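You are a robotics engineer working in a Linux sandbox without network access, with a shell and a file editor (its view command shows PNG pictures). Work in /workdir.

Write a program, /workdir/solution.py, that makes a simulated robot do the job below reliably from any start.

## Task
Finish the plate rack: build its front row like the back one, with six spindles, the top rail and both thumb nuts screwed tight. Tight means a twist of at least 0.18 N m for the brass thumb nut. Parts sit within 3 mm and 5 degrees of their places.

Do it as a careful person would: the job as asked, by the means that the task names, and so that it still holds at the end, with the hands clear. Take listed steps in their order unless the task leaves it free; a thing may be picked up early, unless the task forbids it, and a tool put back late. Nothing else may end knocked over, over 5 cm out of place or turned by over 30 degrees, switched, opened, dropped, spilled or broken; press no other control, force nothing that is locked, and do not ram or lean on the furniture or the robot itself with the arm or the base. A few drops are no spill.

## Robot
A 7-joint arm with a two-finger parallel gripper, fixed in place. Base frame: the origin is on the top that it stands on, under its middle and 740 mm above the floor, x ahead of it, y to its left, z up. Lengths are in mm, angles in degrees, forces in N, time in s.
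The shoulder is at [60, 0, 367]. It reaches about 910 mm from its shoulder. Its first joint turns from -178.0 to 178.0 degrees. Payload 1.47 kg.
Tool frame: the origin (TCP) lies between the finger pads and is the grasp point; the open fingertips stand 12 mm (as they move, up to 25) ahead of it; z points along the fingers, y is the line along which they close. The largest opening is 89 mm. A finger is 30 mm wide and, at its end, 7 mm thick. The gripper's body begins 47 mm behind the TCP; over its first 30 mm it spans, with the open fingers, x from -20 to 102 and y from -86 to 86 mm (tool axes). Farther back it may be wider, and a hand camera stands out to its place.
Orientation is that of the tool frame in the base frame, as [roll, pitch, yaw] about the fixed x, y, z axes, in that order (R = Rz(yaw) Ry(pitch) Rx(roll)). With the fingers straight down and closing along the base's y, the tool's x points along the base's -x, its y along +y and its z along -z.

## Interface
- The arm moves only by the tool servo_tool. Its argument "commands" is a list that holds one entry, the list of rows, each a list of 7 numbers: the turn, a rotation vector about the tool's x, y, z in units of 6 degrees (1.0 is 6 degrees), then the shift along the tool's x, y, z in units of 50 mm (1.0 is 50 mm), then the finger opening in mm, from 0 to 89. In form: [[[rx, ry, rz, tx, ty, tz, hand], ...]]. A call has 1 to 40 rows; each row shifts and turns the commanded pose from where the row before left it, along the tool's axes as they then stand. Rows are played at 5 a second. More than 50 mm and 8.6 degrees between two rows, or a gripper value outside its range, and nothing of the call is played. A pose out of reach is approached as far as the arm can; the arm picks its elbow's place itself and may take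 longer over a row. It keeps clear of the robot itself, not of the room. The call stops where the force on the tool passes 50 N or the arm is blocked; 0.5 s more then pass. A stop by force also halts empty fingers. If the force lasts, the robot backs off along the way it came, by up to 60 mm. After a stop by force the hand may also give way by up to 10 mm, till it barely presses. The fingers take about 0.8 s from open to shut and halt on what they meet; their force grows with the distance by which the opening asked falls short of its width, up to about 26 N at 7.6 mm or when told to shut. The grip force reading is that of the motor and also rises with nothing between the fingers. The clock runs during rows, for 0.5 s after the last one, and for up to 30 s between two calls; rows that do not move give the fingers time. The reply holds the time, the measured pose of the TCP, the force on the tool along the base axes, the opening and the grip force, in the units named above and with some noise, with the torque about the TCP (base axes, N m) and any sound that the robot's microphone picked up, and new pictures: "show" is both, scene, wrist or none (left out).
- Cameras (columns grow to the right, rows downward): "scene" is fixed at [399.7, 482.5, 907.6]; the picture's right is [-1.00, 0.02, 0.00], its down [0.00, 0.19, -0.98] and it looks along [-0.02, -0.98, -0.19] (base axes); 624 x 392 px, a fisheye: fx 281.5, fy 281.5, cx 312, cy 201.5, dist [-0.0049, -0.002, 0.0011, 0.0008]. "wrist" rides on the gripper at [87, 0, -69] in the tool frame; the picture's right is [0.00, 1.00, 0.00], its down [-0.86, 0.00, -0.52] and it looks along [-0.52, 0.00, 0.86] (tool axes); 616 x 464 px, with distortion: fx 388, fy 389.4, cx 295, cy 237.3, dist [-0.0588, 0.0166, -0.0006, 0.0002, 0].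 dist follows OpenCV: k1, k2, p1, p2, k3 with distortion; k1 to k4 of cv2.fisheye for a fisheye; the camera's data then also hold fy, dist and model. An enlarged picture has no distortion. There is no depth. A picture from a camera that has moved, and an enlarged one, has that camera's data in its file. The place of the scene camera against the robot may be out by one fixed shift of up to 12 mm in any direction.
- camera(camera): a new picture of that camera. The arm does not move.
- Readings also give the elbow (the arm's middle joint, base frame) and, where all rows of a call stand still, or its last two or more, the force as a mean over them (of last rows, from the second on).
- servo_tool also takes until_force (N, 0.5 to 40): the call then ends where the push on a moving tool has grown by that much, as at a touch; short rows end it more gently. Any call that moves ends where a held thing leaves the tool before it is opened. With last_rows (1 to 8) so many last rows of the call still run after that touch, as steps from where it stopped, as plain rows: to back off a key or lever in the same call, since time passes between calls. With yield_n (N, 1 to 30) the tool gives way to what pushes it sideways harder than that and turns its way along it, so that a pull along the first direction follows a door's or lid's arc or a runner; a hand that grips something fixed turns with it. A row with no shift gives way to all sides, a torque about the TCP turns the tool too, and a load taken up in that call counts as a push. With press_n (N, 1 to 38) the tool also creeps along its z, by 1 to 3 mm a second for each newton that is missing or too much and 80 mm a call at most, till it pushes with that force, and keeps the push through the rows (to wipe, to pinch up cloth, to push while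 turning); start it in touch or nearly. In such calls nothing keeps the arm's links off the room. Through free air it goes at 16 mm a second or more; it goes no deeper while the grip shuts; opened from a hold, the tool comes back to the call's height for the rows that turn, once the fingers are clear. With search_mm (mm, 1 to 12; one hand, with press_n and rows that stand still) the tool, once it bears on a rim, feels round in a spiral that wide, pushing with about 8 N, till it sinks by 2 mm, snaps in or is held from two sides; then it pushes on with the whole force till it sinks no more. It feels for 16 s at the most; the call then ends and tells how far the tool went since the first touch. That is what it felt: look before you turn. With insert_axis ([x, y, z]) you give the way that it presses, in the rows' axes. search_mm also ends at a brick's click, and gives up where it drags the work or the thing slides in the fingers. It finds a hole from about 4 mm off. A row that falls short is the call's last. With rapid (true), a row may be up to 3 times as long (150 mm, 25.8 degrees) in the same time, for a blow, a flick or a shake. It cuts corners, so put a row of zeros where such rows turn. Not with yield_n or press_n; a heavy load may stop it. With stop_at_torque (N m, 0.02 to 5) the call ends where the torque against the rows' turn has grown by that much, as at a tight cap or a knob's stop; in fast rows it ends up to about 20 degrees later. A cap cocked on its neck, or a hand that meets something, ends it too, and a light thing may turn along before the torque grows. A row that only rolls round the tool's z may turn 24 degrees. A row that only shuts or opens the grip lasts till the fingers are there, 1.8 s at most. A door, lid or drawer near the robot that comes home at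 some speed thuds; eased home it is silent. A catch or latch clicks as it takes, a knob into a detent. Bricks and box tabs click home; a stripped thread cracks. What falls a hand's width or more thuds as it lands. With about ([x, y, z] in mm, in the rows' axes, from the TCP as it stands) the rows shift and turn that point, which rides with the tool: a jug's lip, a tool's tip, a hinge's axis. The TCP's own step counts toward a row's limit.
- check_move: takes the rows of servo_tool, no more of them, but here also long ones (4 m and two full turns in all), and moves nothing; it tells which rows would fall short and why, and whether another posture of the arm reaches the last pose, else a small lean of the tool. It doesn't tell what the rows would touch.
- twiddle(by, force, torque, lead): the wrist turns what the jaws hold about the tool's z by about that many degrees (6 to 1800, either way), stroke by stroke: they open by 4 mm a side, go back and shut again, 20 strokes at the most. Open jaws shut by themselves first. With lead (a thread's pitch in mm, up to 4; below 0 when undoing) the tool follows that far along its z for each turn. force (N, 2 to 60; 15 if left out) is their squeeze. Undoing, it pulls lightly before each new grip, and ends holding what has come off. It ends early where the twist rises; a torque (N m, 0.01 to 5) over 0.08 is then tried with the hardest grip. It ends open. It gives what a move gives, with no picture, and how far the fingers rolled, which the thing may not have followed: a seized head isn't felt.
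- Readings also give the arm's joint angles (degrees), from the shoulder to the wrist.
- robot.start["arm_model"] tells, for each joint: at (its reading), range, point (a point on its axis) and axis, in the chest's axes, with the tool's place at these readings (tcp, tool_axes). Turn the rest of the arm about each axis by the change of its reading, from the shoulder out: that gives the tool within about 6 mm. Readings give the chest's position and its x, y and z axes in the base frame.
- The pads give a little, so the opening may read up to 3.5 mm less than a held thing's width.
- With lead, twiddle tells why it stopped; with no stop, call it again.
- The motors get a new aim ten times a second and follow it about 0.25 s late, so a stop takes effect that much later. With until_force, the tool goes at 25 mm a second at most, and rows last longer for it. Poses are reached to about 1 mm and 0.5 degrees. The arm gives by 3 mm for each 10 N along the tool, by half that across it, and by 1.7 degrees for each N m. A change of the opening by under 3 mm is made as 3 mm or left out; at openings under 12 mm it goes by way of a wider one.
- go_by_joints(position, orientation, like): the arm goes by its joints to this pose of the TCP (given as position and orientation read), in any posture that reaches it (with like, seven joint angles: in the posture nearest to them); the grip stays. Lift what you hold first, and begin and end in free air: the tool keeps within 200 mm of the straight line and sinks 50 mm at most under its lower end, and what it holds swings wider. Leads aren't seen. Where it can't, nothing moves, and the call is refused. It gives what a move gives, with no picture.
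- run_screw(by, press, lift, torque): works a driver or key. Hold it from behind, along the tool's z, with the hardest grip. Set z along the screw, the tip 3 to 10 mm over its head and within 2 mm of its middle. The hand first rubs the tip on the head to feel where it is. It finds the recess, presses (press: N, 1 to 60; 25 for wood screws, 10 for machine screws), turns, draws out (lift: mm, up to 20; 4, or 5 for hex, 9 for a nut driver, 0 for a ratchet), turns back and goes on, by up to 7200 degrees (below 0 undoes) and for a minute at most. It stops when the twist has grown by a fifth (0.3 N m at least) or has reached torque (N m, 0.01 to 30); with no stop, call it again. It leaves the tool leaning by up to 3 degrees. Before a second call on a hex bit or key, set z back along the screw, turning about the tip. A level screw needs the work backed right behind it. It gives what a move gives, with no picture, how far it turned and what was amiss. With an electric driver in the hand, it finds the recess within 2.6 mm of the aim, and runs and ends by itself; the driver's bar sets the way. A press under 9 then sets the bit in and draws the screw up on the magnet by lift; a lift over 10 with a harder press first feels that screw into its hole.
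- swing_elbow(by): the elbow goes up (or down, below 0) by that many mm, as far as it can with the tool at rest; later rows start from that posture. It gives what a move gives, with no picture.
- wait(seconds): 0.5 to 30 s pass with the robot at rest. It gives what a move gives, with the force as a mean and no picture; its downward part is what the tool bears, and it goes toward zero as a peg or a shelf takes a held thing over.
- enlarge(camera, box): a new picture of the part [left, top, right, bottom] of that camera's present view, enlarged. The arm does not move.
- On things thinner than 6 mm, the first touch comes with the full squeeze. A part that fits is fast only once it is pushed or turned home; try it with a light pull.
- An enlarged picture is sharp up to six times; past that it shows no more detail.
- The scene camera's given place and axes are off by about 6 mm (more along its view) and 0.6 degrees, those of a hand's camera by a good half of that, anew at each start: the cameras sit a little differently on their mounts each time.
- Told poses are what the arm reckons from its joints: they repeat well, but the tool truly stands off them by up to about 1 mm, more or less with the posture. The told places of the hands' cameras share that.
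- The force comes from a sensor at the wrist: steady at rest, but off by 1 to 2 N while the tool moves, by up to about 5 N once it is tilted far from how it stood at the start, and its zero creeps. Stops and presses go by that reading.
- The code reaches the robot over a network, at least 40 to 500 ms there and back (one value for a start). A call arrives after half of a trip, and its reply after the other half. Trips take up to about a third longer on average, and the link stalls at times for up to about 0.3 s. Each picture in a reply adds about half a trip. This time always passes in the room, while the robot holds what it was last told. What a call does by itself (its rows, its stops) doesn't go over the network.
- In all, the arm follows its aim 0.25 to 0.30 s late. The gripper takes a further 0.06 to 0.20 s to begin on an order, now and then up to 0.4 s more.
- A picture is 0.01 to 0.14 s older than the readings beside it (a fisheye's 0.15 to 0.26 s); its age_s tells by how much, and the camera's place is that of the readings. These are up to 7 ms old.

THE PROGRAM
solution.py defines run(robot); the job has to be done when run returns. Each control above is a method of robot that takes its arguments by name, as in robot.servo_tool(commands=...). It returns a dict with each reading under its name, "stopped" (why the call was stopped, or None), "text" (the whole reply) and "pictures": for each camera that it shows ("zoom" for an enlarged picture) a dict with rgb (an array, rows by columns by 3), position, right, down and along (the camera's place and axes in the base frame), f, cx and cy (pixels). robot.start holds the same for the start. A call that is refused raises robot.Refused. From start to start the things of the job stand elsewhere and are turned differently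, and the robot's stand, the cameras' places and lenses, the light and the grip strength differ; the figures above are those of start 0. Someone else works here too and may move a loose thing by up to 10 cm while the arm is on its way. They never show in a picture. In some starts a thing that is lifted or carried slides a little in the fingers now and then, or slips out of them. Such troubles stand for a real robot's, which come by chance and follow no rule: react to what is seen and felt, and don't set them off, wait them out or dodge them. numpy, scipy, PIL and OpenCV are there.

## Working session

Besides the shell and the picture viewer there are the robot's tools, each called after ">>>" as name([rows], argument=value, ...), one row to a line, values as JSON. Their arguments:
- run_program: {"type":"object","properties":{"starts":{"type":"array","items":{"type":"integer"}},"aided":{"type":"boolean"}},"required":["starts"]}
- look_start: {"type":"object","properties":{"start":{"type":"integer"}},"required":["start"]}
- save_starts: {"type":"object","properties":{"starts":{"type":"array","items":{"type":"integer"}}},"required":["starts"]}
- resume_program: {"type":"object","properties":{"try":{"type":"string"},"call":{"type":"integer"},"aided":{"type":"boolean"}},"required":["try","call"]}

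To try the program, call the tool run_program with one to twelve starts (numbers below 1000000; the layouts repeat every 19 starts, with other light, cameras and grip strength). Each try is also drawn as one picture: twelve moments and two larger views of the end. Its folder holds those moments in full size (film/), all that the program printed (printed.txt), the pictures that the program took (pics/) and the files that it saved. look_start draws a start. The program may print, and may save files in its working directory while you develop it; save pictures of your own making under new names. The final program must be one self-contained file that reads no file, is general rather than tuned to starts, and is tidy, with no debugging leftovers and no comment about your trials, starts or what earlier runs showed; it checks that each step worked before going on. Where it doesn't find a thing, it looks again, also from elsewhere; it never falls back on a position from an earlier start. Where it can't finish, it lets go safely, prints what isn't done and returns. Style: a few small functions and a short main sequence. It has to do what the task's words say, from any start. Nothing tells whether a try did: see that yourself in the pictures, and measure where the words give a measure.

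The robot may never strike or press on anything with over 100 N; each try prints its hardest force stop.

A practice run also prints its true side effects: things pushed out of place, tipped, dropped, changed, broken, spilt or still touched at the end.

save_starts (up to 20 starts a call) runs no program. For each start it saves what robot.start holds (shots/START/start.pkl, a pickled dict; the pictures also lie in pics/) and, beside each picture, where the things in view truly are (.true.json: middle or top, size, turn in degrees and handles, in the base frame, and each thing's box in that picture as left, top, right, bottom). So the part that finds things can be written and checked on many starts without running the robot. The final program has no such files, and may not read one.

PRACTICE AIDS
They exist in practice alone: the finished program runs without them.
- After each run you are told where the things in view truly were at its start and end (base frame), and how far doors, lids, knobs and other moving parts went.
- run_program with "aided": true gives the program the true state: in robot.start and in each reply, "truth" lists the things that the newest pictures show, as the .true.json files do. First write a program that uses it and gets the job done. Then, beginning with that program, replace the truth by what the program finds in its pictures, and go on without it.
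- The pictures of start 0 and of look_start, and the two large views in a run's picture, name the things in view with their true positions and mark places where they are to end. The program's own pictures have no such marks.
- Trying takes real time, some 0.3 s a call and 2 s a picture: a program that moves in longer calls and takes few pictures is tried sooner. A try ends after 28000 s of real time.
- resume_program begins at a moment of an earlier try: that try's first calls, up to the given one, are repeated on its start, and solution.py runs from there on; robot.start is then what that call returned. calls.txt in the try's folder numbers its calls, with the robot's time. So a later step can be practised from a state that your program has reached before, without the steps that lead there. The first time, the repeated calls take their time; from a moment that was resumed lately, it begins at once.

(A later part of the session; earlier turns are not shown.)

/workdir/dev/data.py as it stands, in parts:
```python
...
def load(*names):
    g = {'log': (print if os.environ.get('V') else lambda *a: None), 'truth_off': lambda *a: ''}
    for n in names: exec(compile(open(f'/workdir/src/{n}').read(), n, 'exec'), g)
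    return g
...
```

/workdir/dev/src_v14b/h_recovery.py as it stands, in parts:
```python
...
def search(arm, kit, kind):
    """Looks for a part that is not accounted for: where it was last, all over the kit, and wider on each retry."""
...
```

```bash
cd /workdir; cat dev/calls.py; python dev/calls.py runs/082_start284 0 22; cat dev/dbg.py; cat dev/st.py
```

```text
import pickle,sys
D=pickle.load(open(sys.argv[1]+'/calls.pkl','rb'))
for c in D['calls']:
    if int(sys.argv[2])<=c['n']<=int(sys.argv[3]):
        r=c['r']; print(c['n'],c['name'],c['who'][:3],r.get('time_s'),r.get('position'),r.get('orientation'),r.get('ft_force'),r.get('opening'),(r.get('stopped') or '')[:50],r.get('heard',''),[(t['centre'],t['tilt']) for t in r.get('truth',[]) if t['tilt']])
0 start [] 0.0 [462.1, -30.5, 295.6] [-180.0, 0.0, -179.9] [0.0, 0.0, 0.0] 88.8   []
1 servo_tool ['play', 'play', 'move'] 2.3 [461.3, -31.1, 500.8] [-180.0, 0.0, -179.9] [-0.2, -0.2, 0.3] 88.8   []
2 servo_tool ['play', 'play', 'move'] 8.6 [501.3, -34.5, 515.5] [-179.9, -31.0, -4.4] [0.4, -0.2, -0.1] 88.8   []
3 swing_elbow ['level_elbow', 'look_from', 'scan_for_rack'] 9.7 [501.3, -34.5, 515.3] [-179.9, -31.0, -4.4] [0.1, 0.1, 0.1] 88.8   []
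4 camera ['look', 'look_from', 'scan_for_rack'] None None None None None   []
5 servo_tool ['play', 'play', 'move'] 13.2 [347.4, -336.8, 515.5] [-180.0, -31.2, -49.6] [0.5, -0.1, -0.5] 88.8   []
6 swing_elbow ['level_elbow', 'look_from', 'scan_for_rack'] 14.3 [347.7, -336.7, 515.5] [-180.0, -31.2, -49.6] [0.1, -0.2, -0.1] 88.8   []
7 camera ['look', 'look_from', 'scan_for_rack'] None None None None None   []
8 servo_tool ['play', 'play', 'move'] 19.5 [396.8, 287.7, 515.5] [-179.8, -30.9, 40.8] [0.0, 0.5, 0.8] 88.8   []
9 swing_elbow ['level_elbow', 'look_from', 'scan_for_rack'] 20.5 [396.4, 287.8, 515.6] [-179.8, -30.8, 40.7] [-0.2, 0.3, 0.6] 88.8   []
10 camera ['look', 'look_from', 'scan_for_rack'] None None None None None   []
11 servo_tool ['play', 'play', 'move'] 24.8 [337.1, 153.6, 354.1] [-179.9, -23.0, 129.9] [-0.5, -0.3, 0.7] 88.8   []
12 swing_elbow ['level_elbow', 'look_from', 'locate_rack'] 26.1 [337.0, 153.8, 354.4] [-179.9, -23.0, 129.8] [-0.6, 0.0, 0.7] 88.8   []
13 camera ['look', 'look_from', 'locate_rack'] None None None None None   []
14 servo_tool ['play', 'play', 'move'] 27.9 [311.1, 196.5, 350.1] [179.7, -11.3, 119.9] [-0.3, 0.0, 0.1] 88.8   []
15 swing_elbow ['level_elbow', 'look_from', 'locate_rack'] 29.0 [311.2, 196.9, 350.4] [-180.0, -11.0, 119.9] [-0.6, 0.3, 0.4] 88.8   []
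16 camera ['look', 'look_from', 'locate_rack'] None None None None None   []
17 servo_tool ['play', 'play', 'move'] 32.9 [329.9, 153.9, 353.9] [-180.0, -23.2, 30.1] [0.2, 0.3, 0.1] 88.8   []
18 swing_elbow ['level_elbow', 'look_from', 'locate_rack'] 33.9 [330.0, 153.9, 353.9] [-180.0, -23.2, 30.1] [0.1, 0.2, -0.2] 88.8   []
19 camera ['look', 'look_from', 'locate_rack'] None None None None None   []
20 servo_tool ['play', 'play', 'move'] 34.9 [330.6, 152.5, 355.0] [-179.8, -22.3, 25.9] [0.5, 0.2, 0.2] 88.8   []


# ================================================================ development wrapper
import pickle, traceback
np.set_printoptions(precision=1, suppress=True, linewidth=200)
LOG, CALLS, STATE = [], [], {'truth': [], 'n': 0, 't': 0}
NAMES = {'spindle': 'maple spindle', 'top rail': 'walnut top rail', 'thumb nut': 'brass thumb nut'}


def log(*a):
    LOG.append(f"[{STATE['n']} {STATE['t']:.0f}s] " + ' '.join(str(x) for x in a))


def truth_off(kind, T):
    c = apply(T, (0, 0, kind.size[2] / 2))
    ts = [t for t in STATE['truth'] if t['name'] == NAMES[kind.name]]
    if not ts: return ''
    t = min(ts, key=lambda t: np.linalg.norm(t['centre'] - c))
    return f"true-seen {t['centre'] - c} tilt {t['tilt']}"


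def snapshot():
    def plain(v):
        if isinstance(v, type): return '@' + v.__name__
        if isinstance(v, (list, tuple)): return type(v)(plain(x) for x in v)
        if isinstance(v, dict): return {plain(a): plain(b) for a, b in v.items()}
        return v
    return plain(vars(STATE['kit'])) if 'kit' in STATE else None


def restore(robot, blob):
    import base64
    def live(v):
        if isinstance(v, str) and v[:1] == '@': return globals()[v[1:]]
        if isinstance(v, (list, tuple)): return type(v)(live(x) for x in v)
        if isinstance(v, dict): return {live(a): live(b) for a, b in v.items()}
        return v
    state, correction, mount = pickle.loads(base64.b64decode(blob))
    arm = Arm(robot); arm.correction = correction; arm.mount = mount
    arm.opening = 0 if arm.reading['finger_force'] > 8 else arm.reading['opening']
    kit = Kit(state['rack']); vars(kit).update(live(state))
    return arm, kit


class Spy:
    def __init__(s, robot):
        s.robot, s.start, s.Refused = robot, robot.start, robot.Refused
        if 'wrist' not in s.start.get('pictures', {}):
            s.start = dict(robot.wait(seconds=0.5), pictures=robot.camera(camera='wrist')['pictures'])
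        s.note('start', {}, s.start)

    def note(s, name, k, r):
        if r.get('truth'):
            STATE['truth'] = r['truth']
        STATE['t'] = r.get('time_s', STATE['t'])
        import sys
        f, who = sys._getframe(2), []
        while f and f.f_code.co_name != 'run':
            who.append(f.f_code.co_name); f = f.f_back
        CALLS.append(dict(n=STATE['n'], name=name, who=who, args={a: b for a, b in k.items() if a != 'commands'},
                          r={a: b for a, b in r.items() if a != 'pictures'}, kit=snapshot(),
                          pics={c: {a: b for a, b in p.items() if a != 'rgb'} for c, p in r.get('pictures', {}).items()}))
        odd = {a: str(b)[:150] for a, b in r.items() if a == 'heard' or ('out of reach' in a and name != 'swing_elbow') or 'rolled' in a or 'went since' in a}
        if odd or (r.get('stopped') and ('until_force' not in k or 'left' in r['stopped'])) or name == 'twiddle':
            log('  !', name, who[:3], (r.get('stopped') or '')[:90], odd, r.get('position'), r.get('opening'), r.get('joint angles') if 'reach' in str(odd) else '')

    def __getattr__(s, name):
        def call(**k):
            r = getattr(s.robot, name)(**k)
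            STATE['n'] += 1
            s.note(name, k, r)
            return r
        return call


_run, _Arm, _Kit = run, Arm, Kit


class Arm(_Arm):
    def __init__(s, robot):
        super().__init__(robot); STATE['arm'] = s


class Kit(_Kit):
    def __init__(s, rack):
        super().__init__(rack); STATE['kit'] = s


def odd_things():
    R = inverse(STATE['kit'].rack)
    return [(t['name'].split()[-1], apply(R, t['centre']).round().tolist(), round(wrapped(t['yaw'] + heading(R[:3, 0]))), t['tilt']) for t in STATE['truth'] if t['name'] in NAMES.values()
            and (t['tilt'] > 2 or 'spindle' not in t['name'] or min(abs(abs(apply(R, t['centre'])[0]) - 240), abs(apply(R, t['centre'])[1] + 60)) > 8)]


def run(robot):
    spy = Spy(robot)
    try:
        _run(spy)
    except Exception as e:
        log('EXC', traceback.format_exc()[-500:])
        print(LOG[-1].strip().split('\n')[-1][:150])
    open('log.txt', 'w').write('\n'.join(LOG) + '\n')
    pickle.dump(dict(calls=CALLS, correction=STATE['arm'].correction, mount=STATE['arm'].mount, extra=STATE.get('extra')), open('calls.pkl', 'wb'))
    print('end', STATE['n'], STATE['t'])
"""offline planning on a recorded state, with the present sources"""
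import sys,pickle,glob,time,types,numpy as np
S=types.ModuleType('S'); src=''.join(open(f).read() for f in sorted(glob.glob('/workdir/src/*.py'))+['/workdir/dev/dbg.py'])
open('/tmp/cur.py','w').write(src); exec(compile(src,'/tmp/cur.py','exec'),S.__dict__)
globals().update({k:v for k,v in vars(S).items() if not k.startswith('__')})
def live(v):
    if isinstance(v,str) and v[:1]=='@': return getattr(S,v[1:])
    if isinstance(v,(list,tuple)): return type(v)(live(x) for x in v)
    if isinstance(v,dict): return {live(a):live(b) for a,b in v.items()}
    return v
class Fake(S._Arm):
    def __init__(s,c,mount):
        s.reading=c['r']; s.aim=s.tool; s.mount=mount; s.opening=89; s.correction=np.eye(4); s.load=None
    def grip(s,o): s.opening=o
    def can_reach(s,goals):
        P=np.array(s.path(goals,45)); sp,ah=stretch(P); r,b,t=posture(P)[2]
        return sp.max()<640 and sp.min()>140 and b.min()>5 and b.max()<175
def state(run,n):
    D=pickle.load(open(glob.glob('/workdir/runs/'+run)[0]+'/calls.pkl','rb'))
    c=[c for c in D['calls'] if c['n']<=n and 'position' in c['r'] and 'joint angles' in c['r']][-1]
    k=[c for c in D['calls'] if c['n']<=n][-1]['kit']
    kit=S._Kit(k['rack']); vars(kit).update(live(k)); S.STATE['kit']=kit; return Fake(c,D['mount']),kit,D
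```

```bash
cd /workdir; diff dev/src_v13/e_plan.py src/e_plan.py | head -80; grep -n -E "^\[|TROUBLE" runs/082_start283/log.txt | grep -E "!|TROUBLE" | cut -c1-330 | head -50
```

```text
12c12
<     blocked are the grasps that the hand did not get down to."""
---
>     tried are the grasps of the present step, and surveyed is where the rack stood when the board was measured."""
15,16c15,16
<         self.rack, self.board, self.suspect = rack, rack, rack
<         self.holders, self.loose, self.fallen, self.blocked = [], [], [], []
---
>         self.rack = self.board = self.surveyed = self.suspect = rack
>         self.holders, self.loose, self.fallen, self.tried = [], [], [], []
73a74,79
> def touches(kit, kind, parts, reach):
>     """Whether a part's core comes within reach of the kit or the table at any of these poses."""
>     core = np.outer(np.linspace(-0.5, 0.5, 40), np.subtract(kind.size, min(kind.size)))
>     return crowding(in_world(middle_of(kind, parts), core), 0, reach, kit.boxes()).max() > 0
> 
> 
81c87
<     for _ in range(4):
---
>     for _ in range(5):
127c133
<     repeats = sum(np.max(abs(centres - apply(T, balls[:, :3]))[..., :-8, :], (-1, -2)) < 30 for T in kit.blocked)
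---
>     repeats = sum(np.max(abs(centres - apply(T, balls[:, :3]))[..., :-8, :], (-1, -2)) < 30 for T in kit.tried)
201c207,208
<     cost = (awkwardness(grasps, kit, kind.opening) + awkwardness(hovers, kit, kind.opening) + later + skew
---
>     closing = np.maximum(awkwardness(grasps, kit, kind.opening), awkwardness(grasps, kit, kind.size[1]))
>     cost = (closing + awkwardness(hovers, kit, kind.opening) + later + skew
250c257
<         frames = frames[abs(frames[:, 2, 1]) < 0.55]
---
>         frames = frames[abs(frames[:, 2, 1]) < 0.75]
281a289,297
> def spindle_rests(kit, part):
>     """Where a fallen spindle may be set down, and a cost: in a free holder or, to get at it better, flat on the mat."""
>     flat = [kit.board @ pose((x, -113, 6), (0, side * 90, 0)) @ pose(-UP * SPINDLE_LENGTH / 2)
>             for x in (-200, 200) for side in (-1, 1)]
>     return ([(T, 0.0) for T in kit.holders if all(distance(T, other) > 20 for other in kit.parts(Spindle))]
>             + [(T, 14.0) for T in flat if not touches(kit, Spindle, T, 5)
>                and distance(middle_of(Spindle, T), middle_of(Spindle, part)) > 60])
> 
> 
289,291c305
<     """Poses in which to set a fallen part down, and a cost for each.
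< 
<     A spindle goes into a free holder and the rail on its supports."""
---
>     """Poses in which to set a fallen part down, and a cost for each. The rail goes on its supports."""
293c307
<         options = [(T, np.eye(4), 0.0) for T in kit.holders if all(distance(T, S) > 20 for S in kit.parts(Spindle))]
---
>         options = [(T, np.eye(4), cost) for T, cost in spindle_rests(kit, part)]
314,315c328
<     core = np.outer(np.linspace(-0.5, 0.5, 40), np.subtract(kind.size, min(kind.size)))
<     return crowding(in_world(middle_of(kind, tools @ held), core), 4, 1, kit.boxes()).max() < 9
---
>     return not touches(kit, kind, tools @ held, 4)
318,319c331,332
< def choose_regrasp(arm, kit, kind, part):
<     """For a fallen part: its frame, a grasp on it, and a more upright pose in which that grasp can leave it."""
---
> def regrasps(kit, kind, part, opening):
>     """Ways to regrasp a fallen part, easiest first: a cost, its frame, a grasp, a resting place, the tool there."""
321c334
<     costs = slight + awkwardness(grasps, kit, arm.opening)
---
>     costs = slight + awkwardness(grasps, kit, opening)
323c336,337
<     easy, options = np.flatnonzero(costs < limit), []
---
>     easy, options = np.argsort(costs)[:np.sum(costs < limit)], []
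>     easy = easy[::len(easy) // 400 + 1]
329,330c343,345
<         efforts = zip(costs[k] + awkwardness(puts[able], kit, arm.opening), able)
<         options += sorted((effort + rest_costs[j], k, j) for effort, j in efforts if effort < limit + 5)[:3]
---
>         efforts = zip(costs[k] + awkwardness(puts[able], kit, opening), able)
>         best = sorted((effort + rest_costs[j], j) for effort, j in efforts if effort < limit + 5)[:3]
78:[392 520s]   ! twiddle ['screw', 'screw_down', 'persist']  {'fingers rolled': '1070.0'} [351.7, 562.8, 225.8] 38.4 
79:[398 594s]   ! twiddle ['screw', 'screw_down', 'persist']  {'fingers rolled': '1060.0'} [351.4, 563.5, 222.6] 38.7 
80:[400 612s]   ! twiddle ['screw', 'screw_down', 'persist'] the twist at the wrist rose to the torque asked for {'fingers rolled': '31.0'} [350.6, 562.8, 222.3] 38.4 
81:[402 626s]   ! twiddle ['screw', 'screw_down', 'persist'] the twist at the wrist rose to the torque asked for {'fingers rolled': '10.0'} [351.3, 563.4, 221.4] 38.4 
86:[425 659s]   ! servo_tool ['play', 'play', 'move']  {'heard': 'thud'} [349.3, 203.7, 259.6] 28.8 
88:[426 662s] TROUBLE the fingers are empty [147. -64. 245.] [('rail', [-0.0, -60.0, 169.0], 0, 0), ('nut', [-147.0, -59.0, 186.0], 107, 0), ('nut', [195.0, -160.0, 8.0], 35, 0)]
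99:[480 738s]   ! servo_tool ['play', 'play', 'move']  {'heard': 'thud'} [236.3, 294.1, 260.3] 28.8 
101:[481 741s] TROUBLE the fingers are empty [150. -60. 245.] [('rail', [-0.0, -60.0, 169.0], 0, 0), ('nut', [159.0, -168.0, 158.0], 35, 0)]
111:[1161 992s]   ! servo_tool ['play', 'play', 'move']  {'out of reach, approached as far as the arm can': "row 2 (row 2: the arm would meet the robot's body; short by 3.0 mm and 0.0 degrees)"} [148.7, 198.9, 47.7] 25.6 [62.4, 11.4, 3.9, 166.0, 54.4, 15.7, 9.3]
112:[1161 992s] TROUBLE the arm was stopped: out of reach, approached as far as the arm can [ 213. -268.   33.] [('rail', [0.0, -60.0, 169.0], 0, 0), ('nut', [213.0, -276.0, 12.0], 38, 180)]
113:[1162 993s]   ! servo_tool ['play', 'play', 'move']  {'out of reach, approached as far as the arm can': "row 1 (row 1: the arm would meet the robot's body; short by 20.0 mm and 0.0 degrees)"} [148.6, 198.9, 47.5] 25.6 [62.4, 11.4, 3.9, 166.0, 54.4, 15.7, 9.2]
122:[1805 1039s] TROUBLE the fallen thumb nut is out of reach [ 248. -183.  244.] [('rail', [-0.0, -60.0, 169.0], 0, 0), ('nut', [213.0, -276.0, 12.0], 38, 180)]
132:[2156 1340s]   ! servo_tool ['play', 'play', 'move']  {'out of reach, approached as far as the arm can': "row 1 (row 1: the arm would meet the robot's body; short by 3.0 mm and 0.0 degrees)"} [147.2, 197.5, 51.1] 33.3 [54.8, 14.9, -2.2, 159.7, 47.6, 33.5, 7.4]
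133:[2156 1340s] TROUBLE the arm was stopped: out of reach, approached as far as the arm can [ 215. -270.   37.] [('rail', [0.0, -60.0, 169.0], 0, 0), ('nut', [213.0, -276.0, 12.0], 38, 180)]
134:[2161 1341s]   ! servo_tool ['play', 'play', 'move']  {'out of reach, approached as far as the arm can': "row 1 (row 1: the arm would meet the robot's body; short by 27.0 mm and 0.0 degrees)"} [147.2, 197.5, 51.1] 33.3 [54.8, 14.9, -2.2, 159.7, 47.6, 33.5, 7.4]
135:[2161 1341s] TROUBLE the arm was stopped: out of reach, approached as far as the arm can [ 215. -270.   37.] [('rail', [0.0, -60.0, 169.0], 0, 0), ('nut', [213.0, -276.0, 12.0], 38, 180)]
136:[2166 1342s]   ! servo_tool ['play', 'play', 'move']  {'out of reach, approached as far as the arm can': "row 1 (row 1: the arm would meet the robot's body; short by 27.0 mm and 0.0 degrees)"} [147.2, 197.5, 51.1] 33.3 [54.8, 14.9, -2.2, 159.7, 47.6, 33.5, 7.4]
137:[2166 1342s] TROUBLE the arm was stopped: out of reach, approached as far as the arm can [ 215. -270.   37.] [('rail', [0.0, -60.0, 169.0], 0, 0), ('nut', [213.0, -276.0, 12.0], 38, 180)]
138:[2171 1344s]   ! servo_tool ['play', 'play', 'move']  {'out of reach, approached as far as the arm can': "row 1 (row 1: the arm would meet the robot's body; short by 27.0 mm and 0.0 degrees)"} [147.2, 197.5, 51.1] 33.3 [54.8, 14.9, -2.2, 159.7, 47.6, 33.5, 7.4]
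139:[2171 1344s] TROUBLE the arm was stopped: out of reach, approached as far as the arm can [ 215. -270.   37.] [('rail', [0.0, -60.0, 169.0], 0, 0), ('nut', [213.0, -276.0, 12.0], 38, 180)]
140:[2176 1345s]   ! servo_tool ['play', 'play', 'move']  {'out of reach, approached as far as the arm can': "row 1 (row 1: the arm would meet the robot's body; short by 27.0 mm and 0.0 degrees)"} [147.2, 197.5, 51.1] 33.3 [54.8, 14.9, -2.2, 159.7, 47.6, 33.5, 7.4]
141:[2176 1345s] TROUBLE the arm was stopped: out of reach, approached as far as the arm can [ 215. -270.   37.] [('rail', [0.0, -60.0, 169.0], 0, 0), ('nut', [213.0, -276.0, 12.0], 38, 180)]
142:[2181 1346s]   ! servo_tool ['play', 'play', 'move']  {'out of reach, approached as far as the arm can': "row 1 (row 1: the arm would meet the robot's body; short by 27.0 mm and 0.0 degrees)"} [147.2, 197.5, 51.1] 33.3 [54.8, 14.9, -2.2, 159.7, 47.6, 33.5, 7.4]
143:[2181 1346s] TROUBLE the arm was stopped: out of reach, approached as far as the arm can [ 215. -270.   37.] [('rail', [0.0, -60.0, 169.0], 0, 0), ('nut', [213.0, -276.0, 12.0], 38, 180)]
144:[2186 1347s]   ! servo_tool ['play', 'play', 'move']  {'out of reach, approached as far as the arm can': "row 1 (row 1: the arm would meet the robot's body; short by 27.0 mm and 0.0 degrees)"} [147.2, 197.5, 51.1] 33.3 [54.8, 14.9, -2.2, 159.7, 47.6, 33.5, 7.4]
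```

```bash
cd /workdir; python - <<'E'
import pickle
D=pickle.load(open('runs/082_start284/calls.pkl','rb'))
for c in D['calls']:
    r=c['r']
    if 'joint angles' in r: print(c['n'],c['name'],r['position'],r['joint angles'],r['elbow'],[ (k,v) for k,v in r.items() if 'elbow' in k and k!='elbow' or 'reach' in k])
print(D['calls'][3]['r']['text'])
E
ls runs | head -100 | tr '\n' ' '; ls runs | wc -l
```

```text
0 start [462.1, -30.5, 295.6] [84.7, 59.6, -109.4, 128.8, 54.8, 84.6, 132.2] [132.1, 238.1, 530.0] []
1 servo_tool [461.3, -31.1, 500.8] [79.0, 47.6, -123.9, 98.6, 40.2, 107.9, 138.6] [140.0, 184.9, 586.1] []
2 servo_tool [501.3, -34.5, 515.5] [138.2, 34.2, -152.9, 124.7, 24.3, 56.8, -18.5] [-17.9, 102.0, 635.9] []
3 swing_elbow [501.3, -34.5, 515.3] [148.2, 31.9, -159.7, 125.2, 17.5, 54.9, -13.3] [-26.2, 74.9, 642.0] [('out of reach, approached as far as the arm can', 'row 1')]
5 servo_tool [347.4, -336.8, 515.5] [100.2, 32.6, -157.6, 125.2, 19.4, 55.1, -14.6] [59.0, 118.7, 640.1] []
6 swing_elbow [347.7, -336.7, 515.5] [113.1, 30.5, -166.8, 125.6, 10.9, 53.4, -8.2] [30.0, 101.1, 644.9] [('out of reach, approached as far as the arm can', 'row 1')]
8 servo_tool [396.8, 287.7, 515.5] [166.5, 40.1, -143.1, 123.4, 36.6, 62.7, -27.6] [-85.2, 66.8, 618.1] []
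9 swing_elbow [396.4, 287.8, 515.6] [172.0, 37.8, -146.1, 123.8, 32.4, 60.5, -24.5] [-79.9, 49.1, 625.0] [('out of reach, approached as far as the arm can', 'row 1')]
11 servo_tool [337.1, 153.6, 354.1] [146.2, 32.2, -141.0, 134.6, 36.4, 89.5, -138.1] [-23.0, 95.0, 636.8] []
12 swing_elbow [337.0, 153.8, 354.4] [171.7, 25.6, -160.9, 135.8, 27.8, 82.6, -128.8] [-19.0, 29.0, 652.9] [('out of reach, approached as far as the arm can', 'row 1')]
14 servo_tool [311.1, 196.5, 350.1] [164.8, 40.2, -144.0, 140.7, 33.9, 79.3, -114.8] [-83.0, 70.9, 617.9] []
15 swing_elbow [311.2, 196.9, 350.4] [171.7, 37.3, -148.6, 140.8, 29.9, 76.8, -110.9] [-76.0, 47.9, 627.0] [('out of reach, approached as far as the arm can', 'row 1')]
17 servo_tool [329.9, 153.9, 353.9] [174.9, 61.1, -151.5, 159.6, 36.6, 58.8, -29.6] [-170.9, 46.0, 548.9] []
18 swing_elbow [330.0, 153.9, 353.9] [174.9, 61.1, -151.5, 159.5, 36.6, 58.8, -29.6] [-170.9, 46.0, 548.9] [('out of reach, approached as far as the arm can', 'row 1')]
20 servo_tool [330.6, 152.5, 355.0] [174.4, 60.8, -150.7, 158.8, 35.2, 59.2, -24.5] [-170.0, 47.9, 550.1] [('out of reach, approached as far as the arm can', "row 1 (row 1: the arm would meet the robot's body; short by 1.0 mm and 3.0 degrees)")]
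time_s: 9.7
position: [501.3, -34.5, 515.3]
orientation: [-179.9, -31.0, -4.4]
ft_force: [0.1, 0.1, 0.1]
ft_torque: [-0.01, 0.02, -0.02]
opening: 88.8
finger_force: 0.0
joint angles: [148.2, 31.9, -159.7, 125.2, 17.5, 54.9, -13.3]
elbow: [-26.2, 74.9, 642.0]
out of reach, approached as far as the arm can: row 1
chest position: [-0.1, 0.1, 367.1]
chest axes: [[1.0, 0.0, 0.0], [0.0, 1.0, 0.0], [0.0, 0.0, 1.0]]
002_start1 003_start6 004_start6 005_start6 006_start6 007_start7 008_start5 009_start0 009_start13 009_start8 009_start9 010_start6 011_start6 012_start6 014_start6 015_start0 015_start11 015_start13 015_start17 015_start18 015_start4 015_start8 015_start9 016_start0 016_start1 016_start18 016_start2 016_start3 016_start9 017_start12 017_start16 017_start5 017_start7 018_start19 018_start20 018_start21 018_start27 018_start34 018_start37 019_start27 020_start27 021_start22 021_start23 021_start24 021_start25 022_start26 022_start28 022_start29 022_start30 023_start30 024_start31 024_start32 024_start33 024_start35 024_start36 024_start38 024_start39 024_start40 025_start0 025_start13 025_start18 025_start2 025_start23 025_start26 025_start5 025_start8 026_start18 027_start18 028_start42 028_start43 028_start46 028_start47 028_start51 028_start53 028_start56 028_start57 029_start1 029_start11 029_start16 029_start3 029_start7 029_start9 030_start11 030_start3 030_start33 030_start46 030_start47 030_start53 031_start100 031_start101 031_start102 031_start103 031_start104 031_start107 031_start108 031_start110 032_start111 032_start112 032_start114 032_start116 295
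```

```bash
cd /workdir; cat > dev/t140.py <<'E'
import pickle,glob,re,numpy as np
seen={}
for f in sorted(glob.glob('runs/*/calls.pkl')):
    n=int(re.search(r'start(\d+)',f).group(1))
    try: D=pickle.load(open(f,'rb'))
    except Exception as e: continue
    c=D['calls'][0]['r']
    if c.get('time_s',1)!=0: continue
    J=np.array([x['r']['joint angles'] for x in D['calls'] if 'joint angles' in x['r']])
    seen[n]=(c['position'],c['joint angles'],np.abs(J[:,2]).max(), np.abs(J[-1,2]))
for f in glob.glob('shots/*/start.pkl'):
    n=int(f.split('/')[1]); c=pickle.load(open(f,'rb'))
    seen.setdefault(n,(c['position'],c['joint angles'],None,None))
print(len(seen))
for n,v in sorted(seen.items()):
    if abs(v[1][2])>45 or (v[2] or 0)>60: print(n,n%19,*v)
E
python dev/t140.py; ls shots | wc -l; df -h /workdir | tail -1
```

```text
171
3 3 [457.7, 67.1, 309.6] [88.5, -37.4, -68.0, 129.8, -36.7, 70.6, -140.6] 68.0 14.8
5 5 [306.7, -365.7, 384.5] [-58.9, -7.2, 2.7, 115.3, 0.4, 71.8, 123.7] 67.4 7.6
7 7 [124.1, 355.5, 339.2] [72.1, -21.6, 6.9, 136.1, 2.8, 65.4, -102.8] 92.5 21.1
9 9 [276.9, -423.6, 352.2] [-63.3, 0.3, 0.4, 112.4, 0.0, 67.3, 117.2] 66.3 66.3
11 11 [390.4, -35.2, 354.1] [50.8, -42.5, -44.7, 137.2, -29.1, 77.6, -158.6] 171.7 17.2
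16 16 [460.2, -50.0, 326.9] [-94.0, -51.1, 67.5, 126.4, 46.5, 82.3, 134.6] 99.3 57.5
17 17 [452.9, 93.9, 319.6] [91.6, -36.9, -66.6, 128.6, -35.4, 71.8, -137.5] 66.6 7.4
24 5 [456.3, -79.0, 334.0] [-99.8, -53.6, 66.8, 125.2, 47.9, 85.2, 129.0] 66.8 3.3
25 6 [424.4, 175.9, 309.0] [74.6, -16.3, -45.8, 131.7, -13.4, 60.5, -143.3] 46.0 0.3
27 8 [440.9, -141.5, 377.2] [-104.4, -44.3, 63.0, 120.2, 38.7, 85.0, 126.2] 63.0 2.8
32 13 [441.4, 139.1, 316.4] [95.1, -32.0, -65.7, 129.1, -31.2, 68.6, -134.3] 148.3 5.0
33 14 [449.8, -203.3, 298.4] [-32.2, -3.8, 4.6, 126.1, 0.3, 57.8, 152.2] 61.2 14.4
35 16 [459.7, 81.1, 298.4] [96.5, -44.5, -71.6, 129.3, -43.9, 73.7, -133.4] 165.4 3.8
36 17 [461.2, 35.8, 305.5] [85.1, -39.0, -68.7, 130.1, -38.3, 70.9, -143.9] 68.7 12.9
37 18 [418.5, -36.5, 374.9] [74.7, -55.1, -55.4, 127.9, -42.7, 90.9, -146.1] 55.4 0.5
40 2 [442.9, 39.0, 348.7] [84.4, -45.8, -61.1, 127.9, -39.5, 81.1, -140.0] 61.1 4.9
42 4 [461.9, 29.7, 469.5] [102.1, -53.8, -56.2, 104.2, -44.4, 106.9, -135.2] 56.2 9.5
43 5 [46.7, -393.2, 378.5] [-98.2, -16.3, 5.5, 125.1, 1.7, 71.1, 86.6] 157.0 157.0
51 13 [404.9, 40.2, 371.2] [79.5, -50.9, -52.4, 131.1, -38.0, 86.6, -137.2] 147.3 6.4
56 18 [454.2, -87.9, 363.0] [-98.0, -47.6, 64.0, 122.2, 41.8, 85.2, 131.7] 64.0 3.4
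100 5 [221.1, -298.7, 357.2] [-68.2, -26.9, 5.6, 137.4, 2.8, 69.3, 115.7] 61.7 5.1
101 6 [398.4, 190.9, 393.1] [58.7, -19.5, -25.2, 123.7, -8.5, 74.3, -142.8] 130.0 35.9
102 7 [344.0, 370.9, 350.6] [45.0, -1.3, 7.5, 114.5, 0.2, 66.8, -127.6] 91.8 13.2
104 9 [58.5, -353.1, 331.8] [-96.6, -22.9, 5.7, 138.4, 2.5, 64.4, 87.7] 122.4 15.9
108 13 [454.4, -88.2, 335.6] [-99.6, -50.8, 66.8, 125.3, 45.8, 83.4, 129.4] 86.0 2.7
119 5 [375.7, -337.3, 353.4] [-48.3, -2.4, 1.4, 115.2, 0.1, 67.2, 133.0] 66.1 6.9
122 8 [444.2, 130.4, 296.7] [93.2, -29.6, -67.3, 131.6, -30.4, 64.2, -136.8] 70.3 7.2
125 11 [332.1, -270.2, 338.5] [-51.1, -17.0, 5.7, 132.4, 1.9, 64.5, 133.6] 70.9 41.0
127 13 [517.9, -10.6, 365.0] [97.6, -47.8, -73.9, 111.2, -45.5, 87.1, -146.2] 173.6 1.2
128 14 [163.9, -328.2, 349.5] [-77.1, -25.5, 4.1, 137.7, 1.9, 67.8, 105.9] 140.8 12.6
131 17 [453.9, 91.3, 329.0] [92.0, -38.4, -66.0, 127.4, -36.2, 74.1, -136.9] 66.0 26.3
134 1 [387.7, 244.5, 442.2] [44.6, -13.7, -6.8, 112.3, -1.6, 81.2, -141.7] 151.1 37.9
141 8 [500.0, -16.7, 384.3] [86.7, -36.9, -70.1, 113.3, -34.7, 82.5, -153.8] 70.1 16.5
144 11 [334.9, -255.9, 322.5] [-48.5, -17.8, 5.1, 135.8, 1.8, 62.0, 135.6] 67.1 26.7
145 12 [417.4, 57.6, 438.2] [82.7, -44.1, -49.4, 118.7, -31.9, 92.9, -139.1] 148.9 4.7
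147 14 [460.0, -52.9, 342.1] [-94.8, -51.4, 65.9, 124.6, 45.8, 84.7, 134.2] 65.9 20.2
149 16 [462.0, -27.4, 289.7] [74.0, -34.4, -69.7, 132.2, -35.5, 65.8, -155.6] 69.7 0.0
153 1 [438.5, 54.2, 509.4] [84.2, -34.3, -50.7, 102.2, -26.4, 100.1, -146.1] 161.4 0.3
154 2 [448.9, 113.0, 299.4] [92.2, -31.8, -67.8, 131.1, -32.4, 65.9, -137.6] 67.8 9.0
156 4 [419.7, 165.2, 456.3] [83.9, -25.5, -46.2, 111.4, -18.3, 87.0, -138.2] 46.2 6.2
157 5 [244.1, -266.2, 321.9] [-61.9, -28.7, 5.9, 144.5, 3.1, 64.1, 121.9] 174.9 35.1
160 8 [181.5, 325.5, 352.3] [62.2, -25.0, 6.3, 136.7, 2.9, 68.2, -113.1] 60.4 16.3
170 18 [455.5, 82.0, 357.0] [93.0, -42.2, -63.9, 123.6, -37.7, 80.5, -136.2] 63.9 3.2
172 1 [363.0, 48.8, 510.6] [80.8, -48.2, -38.0, 112.4, -28.7, 106.6, -135.8] 161.7 8.7
176 5 [297.3, -250.9, 318.1] [-51.8, -23.7, 4.7, 141.4, 2.1, 62.3, 131.5] 175.6 30.3
179 8 [251.4, 413.7, 362.7] [60.0, -3.9, 5.0, 115.3, 0.4, 68.5, -115.1] 116.0 1.2
180 9 [459.3, -57.7, 380.8] [-95.1, -49.1, 62.5, 119.7, 42.1, 88.8, 135.2] 62.5 20.1
182 11 [331.4, -401.6, 289.4] [-53.2, 5.0, -2.8, 117.4, 0.3, 57.6, 123.8] 64.5 22.3
183 12 [395.9, -83.7, 497.8] [76.6, -55.1, -46.2, 108.0, -39.4, 111.3, -150.8] 46.2 9.6
187 16 [520.8, -2.6, 356.6] [103.0, -57.4, -72.0, 110.6, -53.4, 93.2, -140.2] 165.5 0.1
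212 3 [236.4, 301.9, 344.3] [52.0, -24.2, 6.8, 137.4, 3.0, 66.7, -123.0] 67.7 15.4
214 5 [173.3, -476.1, 351.6] [-75.2, 2.9, -1.4, 109.4, 0.1, 67.6, 103.3] 66.9 17.3
217 8 [457.9, -71.2, 341.6] [-98.6, -53.2, 66.0, 124.4, 47.2, 85.9, 130.3] 66.0 15.5
218 9 [375.4, -269.9, 371.7] [-36.4, -11.9, -3.8, 122.2, -0.8, 69.7, 140.2] 174.3 25.0
219 10 [459.0, 273.2, 310.8] [23.8, 3.6, 10.9, 115.5, -0.8, 60.9, -145.0] 75.4 2.3
220 11 [430.0, -170.4, 315.8] [-50.9, -12.2, 24.8, 130.6, 5.8, 60.7, 150.5] 67.4 23.5
221 12 [328.6, -158.5, 453.5] [-38.0, -32.1, 5.3, 125.3, 2.9, 86.7, 146.2] 60.3 9.8
222 13 [420.2, -194.2, 365.3] [-57.9, -14.6, 26.9, 124.1, 7.0, 69.1, 145.8] 65.2 6.5
225 16 [454.0, -89.9, 366.8] [-98.3, -47.6, 63.7, 121.7, 41.6, 85.6, 131.6] 63.7 12.1
228 0 [319.6, 420.6, 416.8] [51.8, 2.8, 6.7, 98.8, -0.4, 78.3, -121.4] 71.9 56.7
229 1 [238.1, 330.3, 434.2] [54.2, -20.2, 6.2, 119.4, 2.1, 80.6, -120.3] 69.8 0.1
231 3 [167.9, 500.5, 319.8] [72.4, 8.4, 5.8, 107.9, -0.9, 63.7, -101.5] 65.7 17.1
232 4 [317.8, -43.6, 472.9] [-76.7, -57.7, 32.9, 125.2, 28.8, 105.8, 131.0] 71.5 3.6
233 5 [154.0, -470.3, 374.4] [-77.4, 0.4, -1.3, 108.6, 0.0, 70.9, 101.4] 76.1 18.0
234 6 [24.2, 355.7, 339.8] [87.0, -22.4, 7.8, 136.7, 3.3, 65.7, -87.2] 69.3 27.2
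235 7 [62.9, 379.3, 339.8] [74.7, -18.3, 13.5, 132.9, 4.6, 65.1, -94.4] 122.7 10.1
252 5 [391.0, -247.7, 394.4] [-46.0, -12.8, 8.3, 119.2, 1.9, 73.5, 141.5] 68.0 20.1
255 8 [459.8, -56.6, 289.2] [-96.0, -52.6, 72.1, 130.1, 50.6, 78.2, 131.9] 72.1 9.0
256 9 [425.6, -233.0, 334.0] [-29.1, -6.9, -3.3, 123.3, -0.5, 63.6, 147.8] 173.0 21.8
257 10 [448.3, 114.8, 304.2] [92.5, -32.6, -67.4, 130.6, -32.7, 67.0, -137.1] 67.4 15.1
262 15 [472.9, 248.1, 466.7] [25.0, 1.2, 6.1, 92.6, -0.1, 86.2, -148.9] 175.2 0.2
268 2 [437.5, 86.6, 330.1] [89.2, -41.9, -62.5, 130.3, -37.7, 75.8, -135.0] 62.5 16.3
271 5 [454.4, -213.6, 358.5] [-34.0, -5.1, 5.3, 117.3, 0.5, 67.8, 151.3] 172.1 2.2
274 8 [307.0, 262.8, 312.2] [42.4, -20.2, 4.0, 139.6, 1.6, 60.5, -134.6] 137.7 19.3
275 9 [349.1, -375.8, 364.8] [-52.4, -0.4, 0.0, 111.1, 0.0, 69.3, 127.6] 72.7 12.6
276 10 [-0.8, 377.4, 299.6] [93.9, -15.0, 4.9, 137.2, 1.5, 57.8, -82.1] 103.6 0.0
278 12 [359.0, 31.1, 461.8] [75.7, -53.2, -38.9, 122.8, -31.0, 101.4, -136.9] 175.4 133.9
279 13 [364.5, 143.3, 315.1] [62.3, -30.6, -33.1, 142.8, -17.9, 64.6, -139.1] 174.9 15.7
280 14 [342.7, -320.5, 343.8] [-52.4, -8.6, 3.6, 123.5, 0.6, 65.0, 130.9] 61.4 23.5
281 15 [354.3, -211.5, 452.0] [-41.4, -22.4, 4.6, 118.4, 1.6, 83.8, 142.5] 167.2 23.4
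282 16 [383.2, 80.7, 368.0] [73.1, -43.7, -44.9, 134.9, -29.6, 80.6, -137.4] 143.0 15.3
283 17 [450.9, 129.0, 357.7] [95.5, -34.3, -63.7, 122.9, -31.4, 76.2, -135.4] 63.7 2.2
284 18 [462.1, -30.5, 295.6] [84.7, 59.6, -109.4, 128.8, 54.8, 84.6, 132.2] 166.8 150.7
19
/dev/vda        252G  3.8G   78G   5% /
```

```bash
cd /workdir; cat > dev/t141.py <<'E'
import pickle,glob,re,sys,numpy as np
for f in sorted(glob.glob('runs/*/calls.pkl')):
    if int(f.split('/')[1][:3])<66: continue
    try: D=pickle.load(open(f,'rb'))
    except Exception as e: continue
    C=[x for x in D['calls'] if 'joint angles' in x['r']]
    on=None
    for i,c in enumerate(C+[None]):
        big=c is not None and abs(c['r']['joint angles'][2])>90
        if big and on is None: on=i
        if not big and on is not None:
            seg=C[on:i]; J=np.array([x['r']['joint angles'] for x in seg])
            print(f.split('/')[1], 'calls',seg[0]['n'],seg[-1]['n'],'t',seg[0]['r']['time_s'],seg[-1]['r']['time_s'],'max|J1|',np.abs(J[:,0]).max(),'max|J2|',np.abs(J[:,1]).max(),seg[0]['name'],seg[0]['who'][2:5], 'prev',C[on-1]['r']['joint angles'][:3],'first',J[0,:3])
            on=None
E
python dev/t141.py | cut -c1-260 | head -70
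```

```text
072_start256 calls 4 416 t 12.3 731.0 max|J1| 149.6 max|J2| 69.4 servo_tool ['look_from', 'locate_rack'] prev [-9.7, -30.9, -17.1] first [  67.4  -40.1 -107.4]
078_start262 calls 592 613 t 993.3 1030.4 max|J1| 175.4 max|J2| 43.9 servo_tool ['move', 'ring', 'search'] prev [35.0, -19.1, -46.3] first [ 138.3  -43.9 -115. ]
078_start262 calls 624 688 t 1074.1 1166.2 max|J1| 173.5 max|J2| 47.7 servo_tool ['move', 'rise', 'let_go'] prev [36.6, 24.3, -61.5] first [  97.6   20.9 -125.2]
078_start262 calls 1029 1168 t 1829.9 2116.4 max|J1| 175.5 max|J2| 75.7 servo_tool ['move', 'ring', 'search'] prev [35.1, -19.1, -46.3] first [ 139.   -43.9 -115.5]
078_start271 calls 4 26 t 11.8 46.1 max|J1| 130.0 max|J2| 45.9 servo_tool ['move', 'look_from', 'locate_rack'] prev [-15.2, -30.2, -10.1] first [  58.7  -25.3 -107.4]
081_start268 calls 186 190 t 552.4 558.7 max|J1| 85.9 max|J2| 19.5 servo_tool ['creep', 'set_right', 'recover'] prev [8.7, -68.3, -39.5] first [  69.   -17.6 -115. ]
082_start274 calls 482 494 t 986.2 1007.0 max|J1| 81.2 max|J2| 43.3 servo_tool ['move', 'set_down', 'set_right'] prev [-47.3, -15.0, 60.3] first [-73.1 -36.7 128. ]
082_start276 calls 1050 1051 t 1814.6 1815.7 max|J1| 5.2 max|J2| 10.3 servo_tool ['move', 'ring', 'search'] prev [-56.0, -34.7, 56.4] first [ -5.2 -10.3 103.6]
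082_start278 calls 809 955 t 1373.4 1681.8 max|J1| 175.4 max|J2| 52.5 servo_tool ['move', 'ring', 'search'] prev [61.3, -20.5, -41.9] first [ 143.9  -28.1 -107. ]
082_start279 calls 1363 1452 t 2109.4 2239.2 max|J1| 175.3 max|J2| 68.8 servo_tool ['move', 'ring', 'search'] prev [30.5, 14.5, -63.3] first [ 55.4  16.4 -94.4]
082_start279 calls 1674 1752 t 2612.5 2716.8 max|J1| 175.4 max|J2| 68.9 servo_tool ['move', 'ring', 'search'] prev [13.3, -20.8, -43.8] first [  93.7  -28.5 -104.8]
082_start279 calls 1920 1983 t 3003.1 3100.1 max|J1| 174.1 max|J2| 61.9 servo_tool ['move', 'ring', 'search'] prev [10.8, -18.1, -45.3] first [  93.2  -28.7 -108.2]
082_start279 calls 3185 3237 t 5078.3 5166.3 max|J1| 175.3 max|J2| 63.0 swing_elbow ['search', 'recover', 'next_part'] prev [-144.9, -87.1, 77.0] first [-159.8  -59.2  158. ]
082_start279 calls 3374 3392 t 5372.1 5396.9 max|J1| 175.7 max|J2| 54.6 servo_tool ['move', 'ring', 'search'] prev [57.0, -17.7, -49.7] first [111.2 -22.9 -92.1]
082_start279 calls 3531 3552 t 5622.6 5653.8 max|J1| 128.3 max|J2| 19.4 servo_tool ['move', 'ring', 'search'] prev [64.8, -9.2, -84.1] first [  95.3  -13.3 -118.8]
082_start279 calls 3690 3757 t 5911.2 6012.2 max|J1| 174.6 max|J2| 62.8 swing_elbow ['search', 'recover', 'next_part'] prev [-145.7, -90.2, 69.7] first [-164.7  -58.4  169.9]
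082_start281 calls 612 701 t 1083.6 1259.1 max|J1| 174.6 max|J2| 52.9 servo_tool ['move', 'ring', 'search'] prev [44.8, 16.6, -72.1] first [  61.2   29.5 -100.9]
082_start282 calls 4 13 t 12.8 28.4 max|J1| 145.6 max|J2| 30.4 servo_tool ['move', 'look_from', 'locate_rack'] prev [30.2, -30.7, -12.2] first [ 111.7  -30.4 -106.4]
082_start284 calls 0 20 t 0.0 34.9 max|J1| 174.9 max|J2| 61.1 start [] prev [174.4, 60.8, -150.7] first [  84.7   59.6 -109.4]
```

```bash
cd /workdir; cat dev/resume.py; cat dev/build.sh; cat dev/exp_drop.py; cat dev/lg.sh; cat dev/ed.py; python - <<'E'
import pickle
s=pickle.load(open('shots/0/start.pkl','rb')); print(s['arm_model'])
E
```

```text
"""usage: resume.py run call 'statements' -> builds a solution.py that goes on from that call"""
import sys,pickle,base64,subprocess,glob
run=glob.glob('/workdir/runs/'+sys.argv[1])[0]; D=pickle.load(open(run+'/calls.pkl','rb')); n=int(sys.argv[2])
c=[c for c in D['calls'] if c['n']==n][0]
blob=base64.b64encode(pickle.dumps((c.get('kit') or D['kit'],D['correction'],D['mount']))).decode()
body=''.join('    '+l+'\n' for l in sys.argv[3].split('\n'))
open('/workdir/dev/_resume.py','w').write(f'\n\ndef run(robot):\n    arm, kit = restore(robot, "{blob}")\n{body}')
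subprocess.run(['/workdir/dev/build.sh',*sys.argv[4:],'dev/_resume.py']); print(run,c['who'],c['name'])
#!/bin/sh
cd /workdir; cat src/*.py "$@" dev/dbg.py > solution.py; python -m py_compile solution.py && wc -l solution.py


class Arm(Arm):
    """practice only: lets parts fall at random moments of their carry"""
    def __init__(s, robot):
        super().__init__(robot)
        s.rng = np.random.default_rng(int(abs(robot.start['pictures']['wrist']['f'] * 1e4)) + SEED)
        s.takes, s.countdown, s.was = {}, None, None
        s.plan = {Spindle: set(s.rng.choice(6, N_SPINDLE, replace=False)), Rail: {0} if s.rng.uniform() < P_RAIL else set(), Nut: set(s.rng.choice(3, N_NUT, replace=False))}

    def play(s, poses, **options):
        import sys
        f, who = sys._getframe(1), []
        while f: who.append(f.f_code.co_name); f = f.f_back
        if s.load and s.was is not s.origin and 'set_right' not in who:
            s.was = s.origin
            n = s.takes[s.load] = s.takes.get(s.load, -1) + 1
            s.countdown = s.rng.uniform(LOW, {Spindle: 330, Rail: 260, Nut: 330}[s.load]) if n in s.plan[s.load] else None
        if s.load and s.countdown is not None and not options and 'set_down' not in who:
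            gone = np.cumsum([distance(a, b) for a, b in zip([s.aim, *poses], poses)])
            k = int(np.searchsorted(gone, s.countdown))
            s.countdown -= gone[-1]
            if k < len(poses):
                s.countdown = None
                if k: super().play(poses[:k])
                kind = s.load
                s.opening = kind.size[1] + 4
                rest = poses[k:k + 3] + [poses[min(k + 2, len(poses) - 1)]] * 3
                super().play(rest)
                log('DROP', kind.name, apply(inverse(STATE['kit'].rack), s.tool[:3, 3]).round())
                s.opening = 0
                return super().play([s.aim] * 2 + poses[k + 3:])
        return super().play(poses, **options)


SEED, N_SPINDLE, P_RAIL, N_NUT, LOW = 1, 1, 0.3, 2, 15
#!/bin/sh
# usage: lg.sh run [pattern]
for d in /workdir/runs/$1*; do echo "== $d"; grep -E "${2:-SLID|EXC|Trouble|Error|!|HIGH|then|AFTER| at }" $d/log.txt | grep -v "twiddle" | cut -c1-${W:-200} | tail -${N:-14}; done
def sub(f,a,b):
    p='/workdir/src/'+f; s=open(p).read(); assert s.count(a)==1,(f,a,s.count(a)); open(p,'w').write(s.replace(a,b))
{'at': [48.83, 4.01, 5.82, 91.17, -0.42, 84.86, -125.32], 'range': [[-175.0, 175.0], [-116.0, 118.0], [-175.0, 175.0], [-3.0, 181.0], [-175.0, 175.0], [-95.0, 178.0], [-175.0, 175.0]], 'point': [[60.0, 0.0, 0.0], [60.0, 0.0, 0.0], [73.5, 15.4, 292.3], [103.8, 58.2, 288.7], [305.5, 341.8, 335.0], [305.5, 341.8, 335.0], [349.5, 403.8, 238.0]], 'axis': [[0.0, 0.0, 1.0], [-0.7528, 0.6583, 0.0], [0.0461, 0.0527, 0.9975], [-0.8155, 0.5787, 0.0071], [0.5759, 0.8126, -0.09], [-0.8159, 0.5782, -0.0002], [0.0, -0.0005, -1.0]], 'slides': [False, False, False, False, False, False, False], 'tcp': [349.5, 403.7, 88.2], 'tool_axes': [[-1.0, 0.0, 0.0], [0.0, 1.0, -0.0005], [0.0, -0.0005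, -1.0]]}
```

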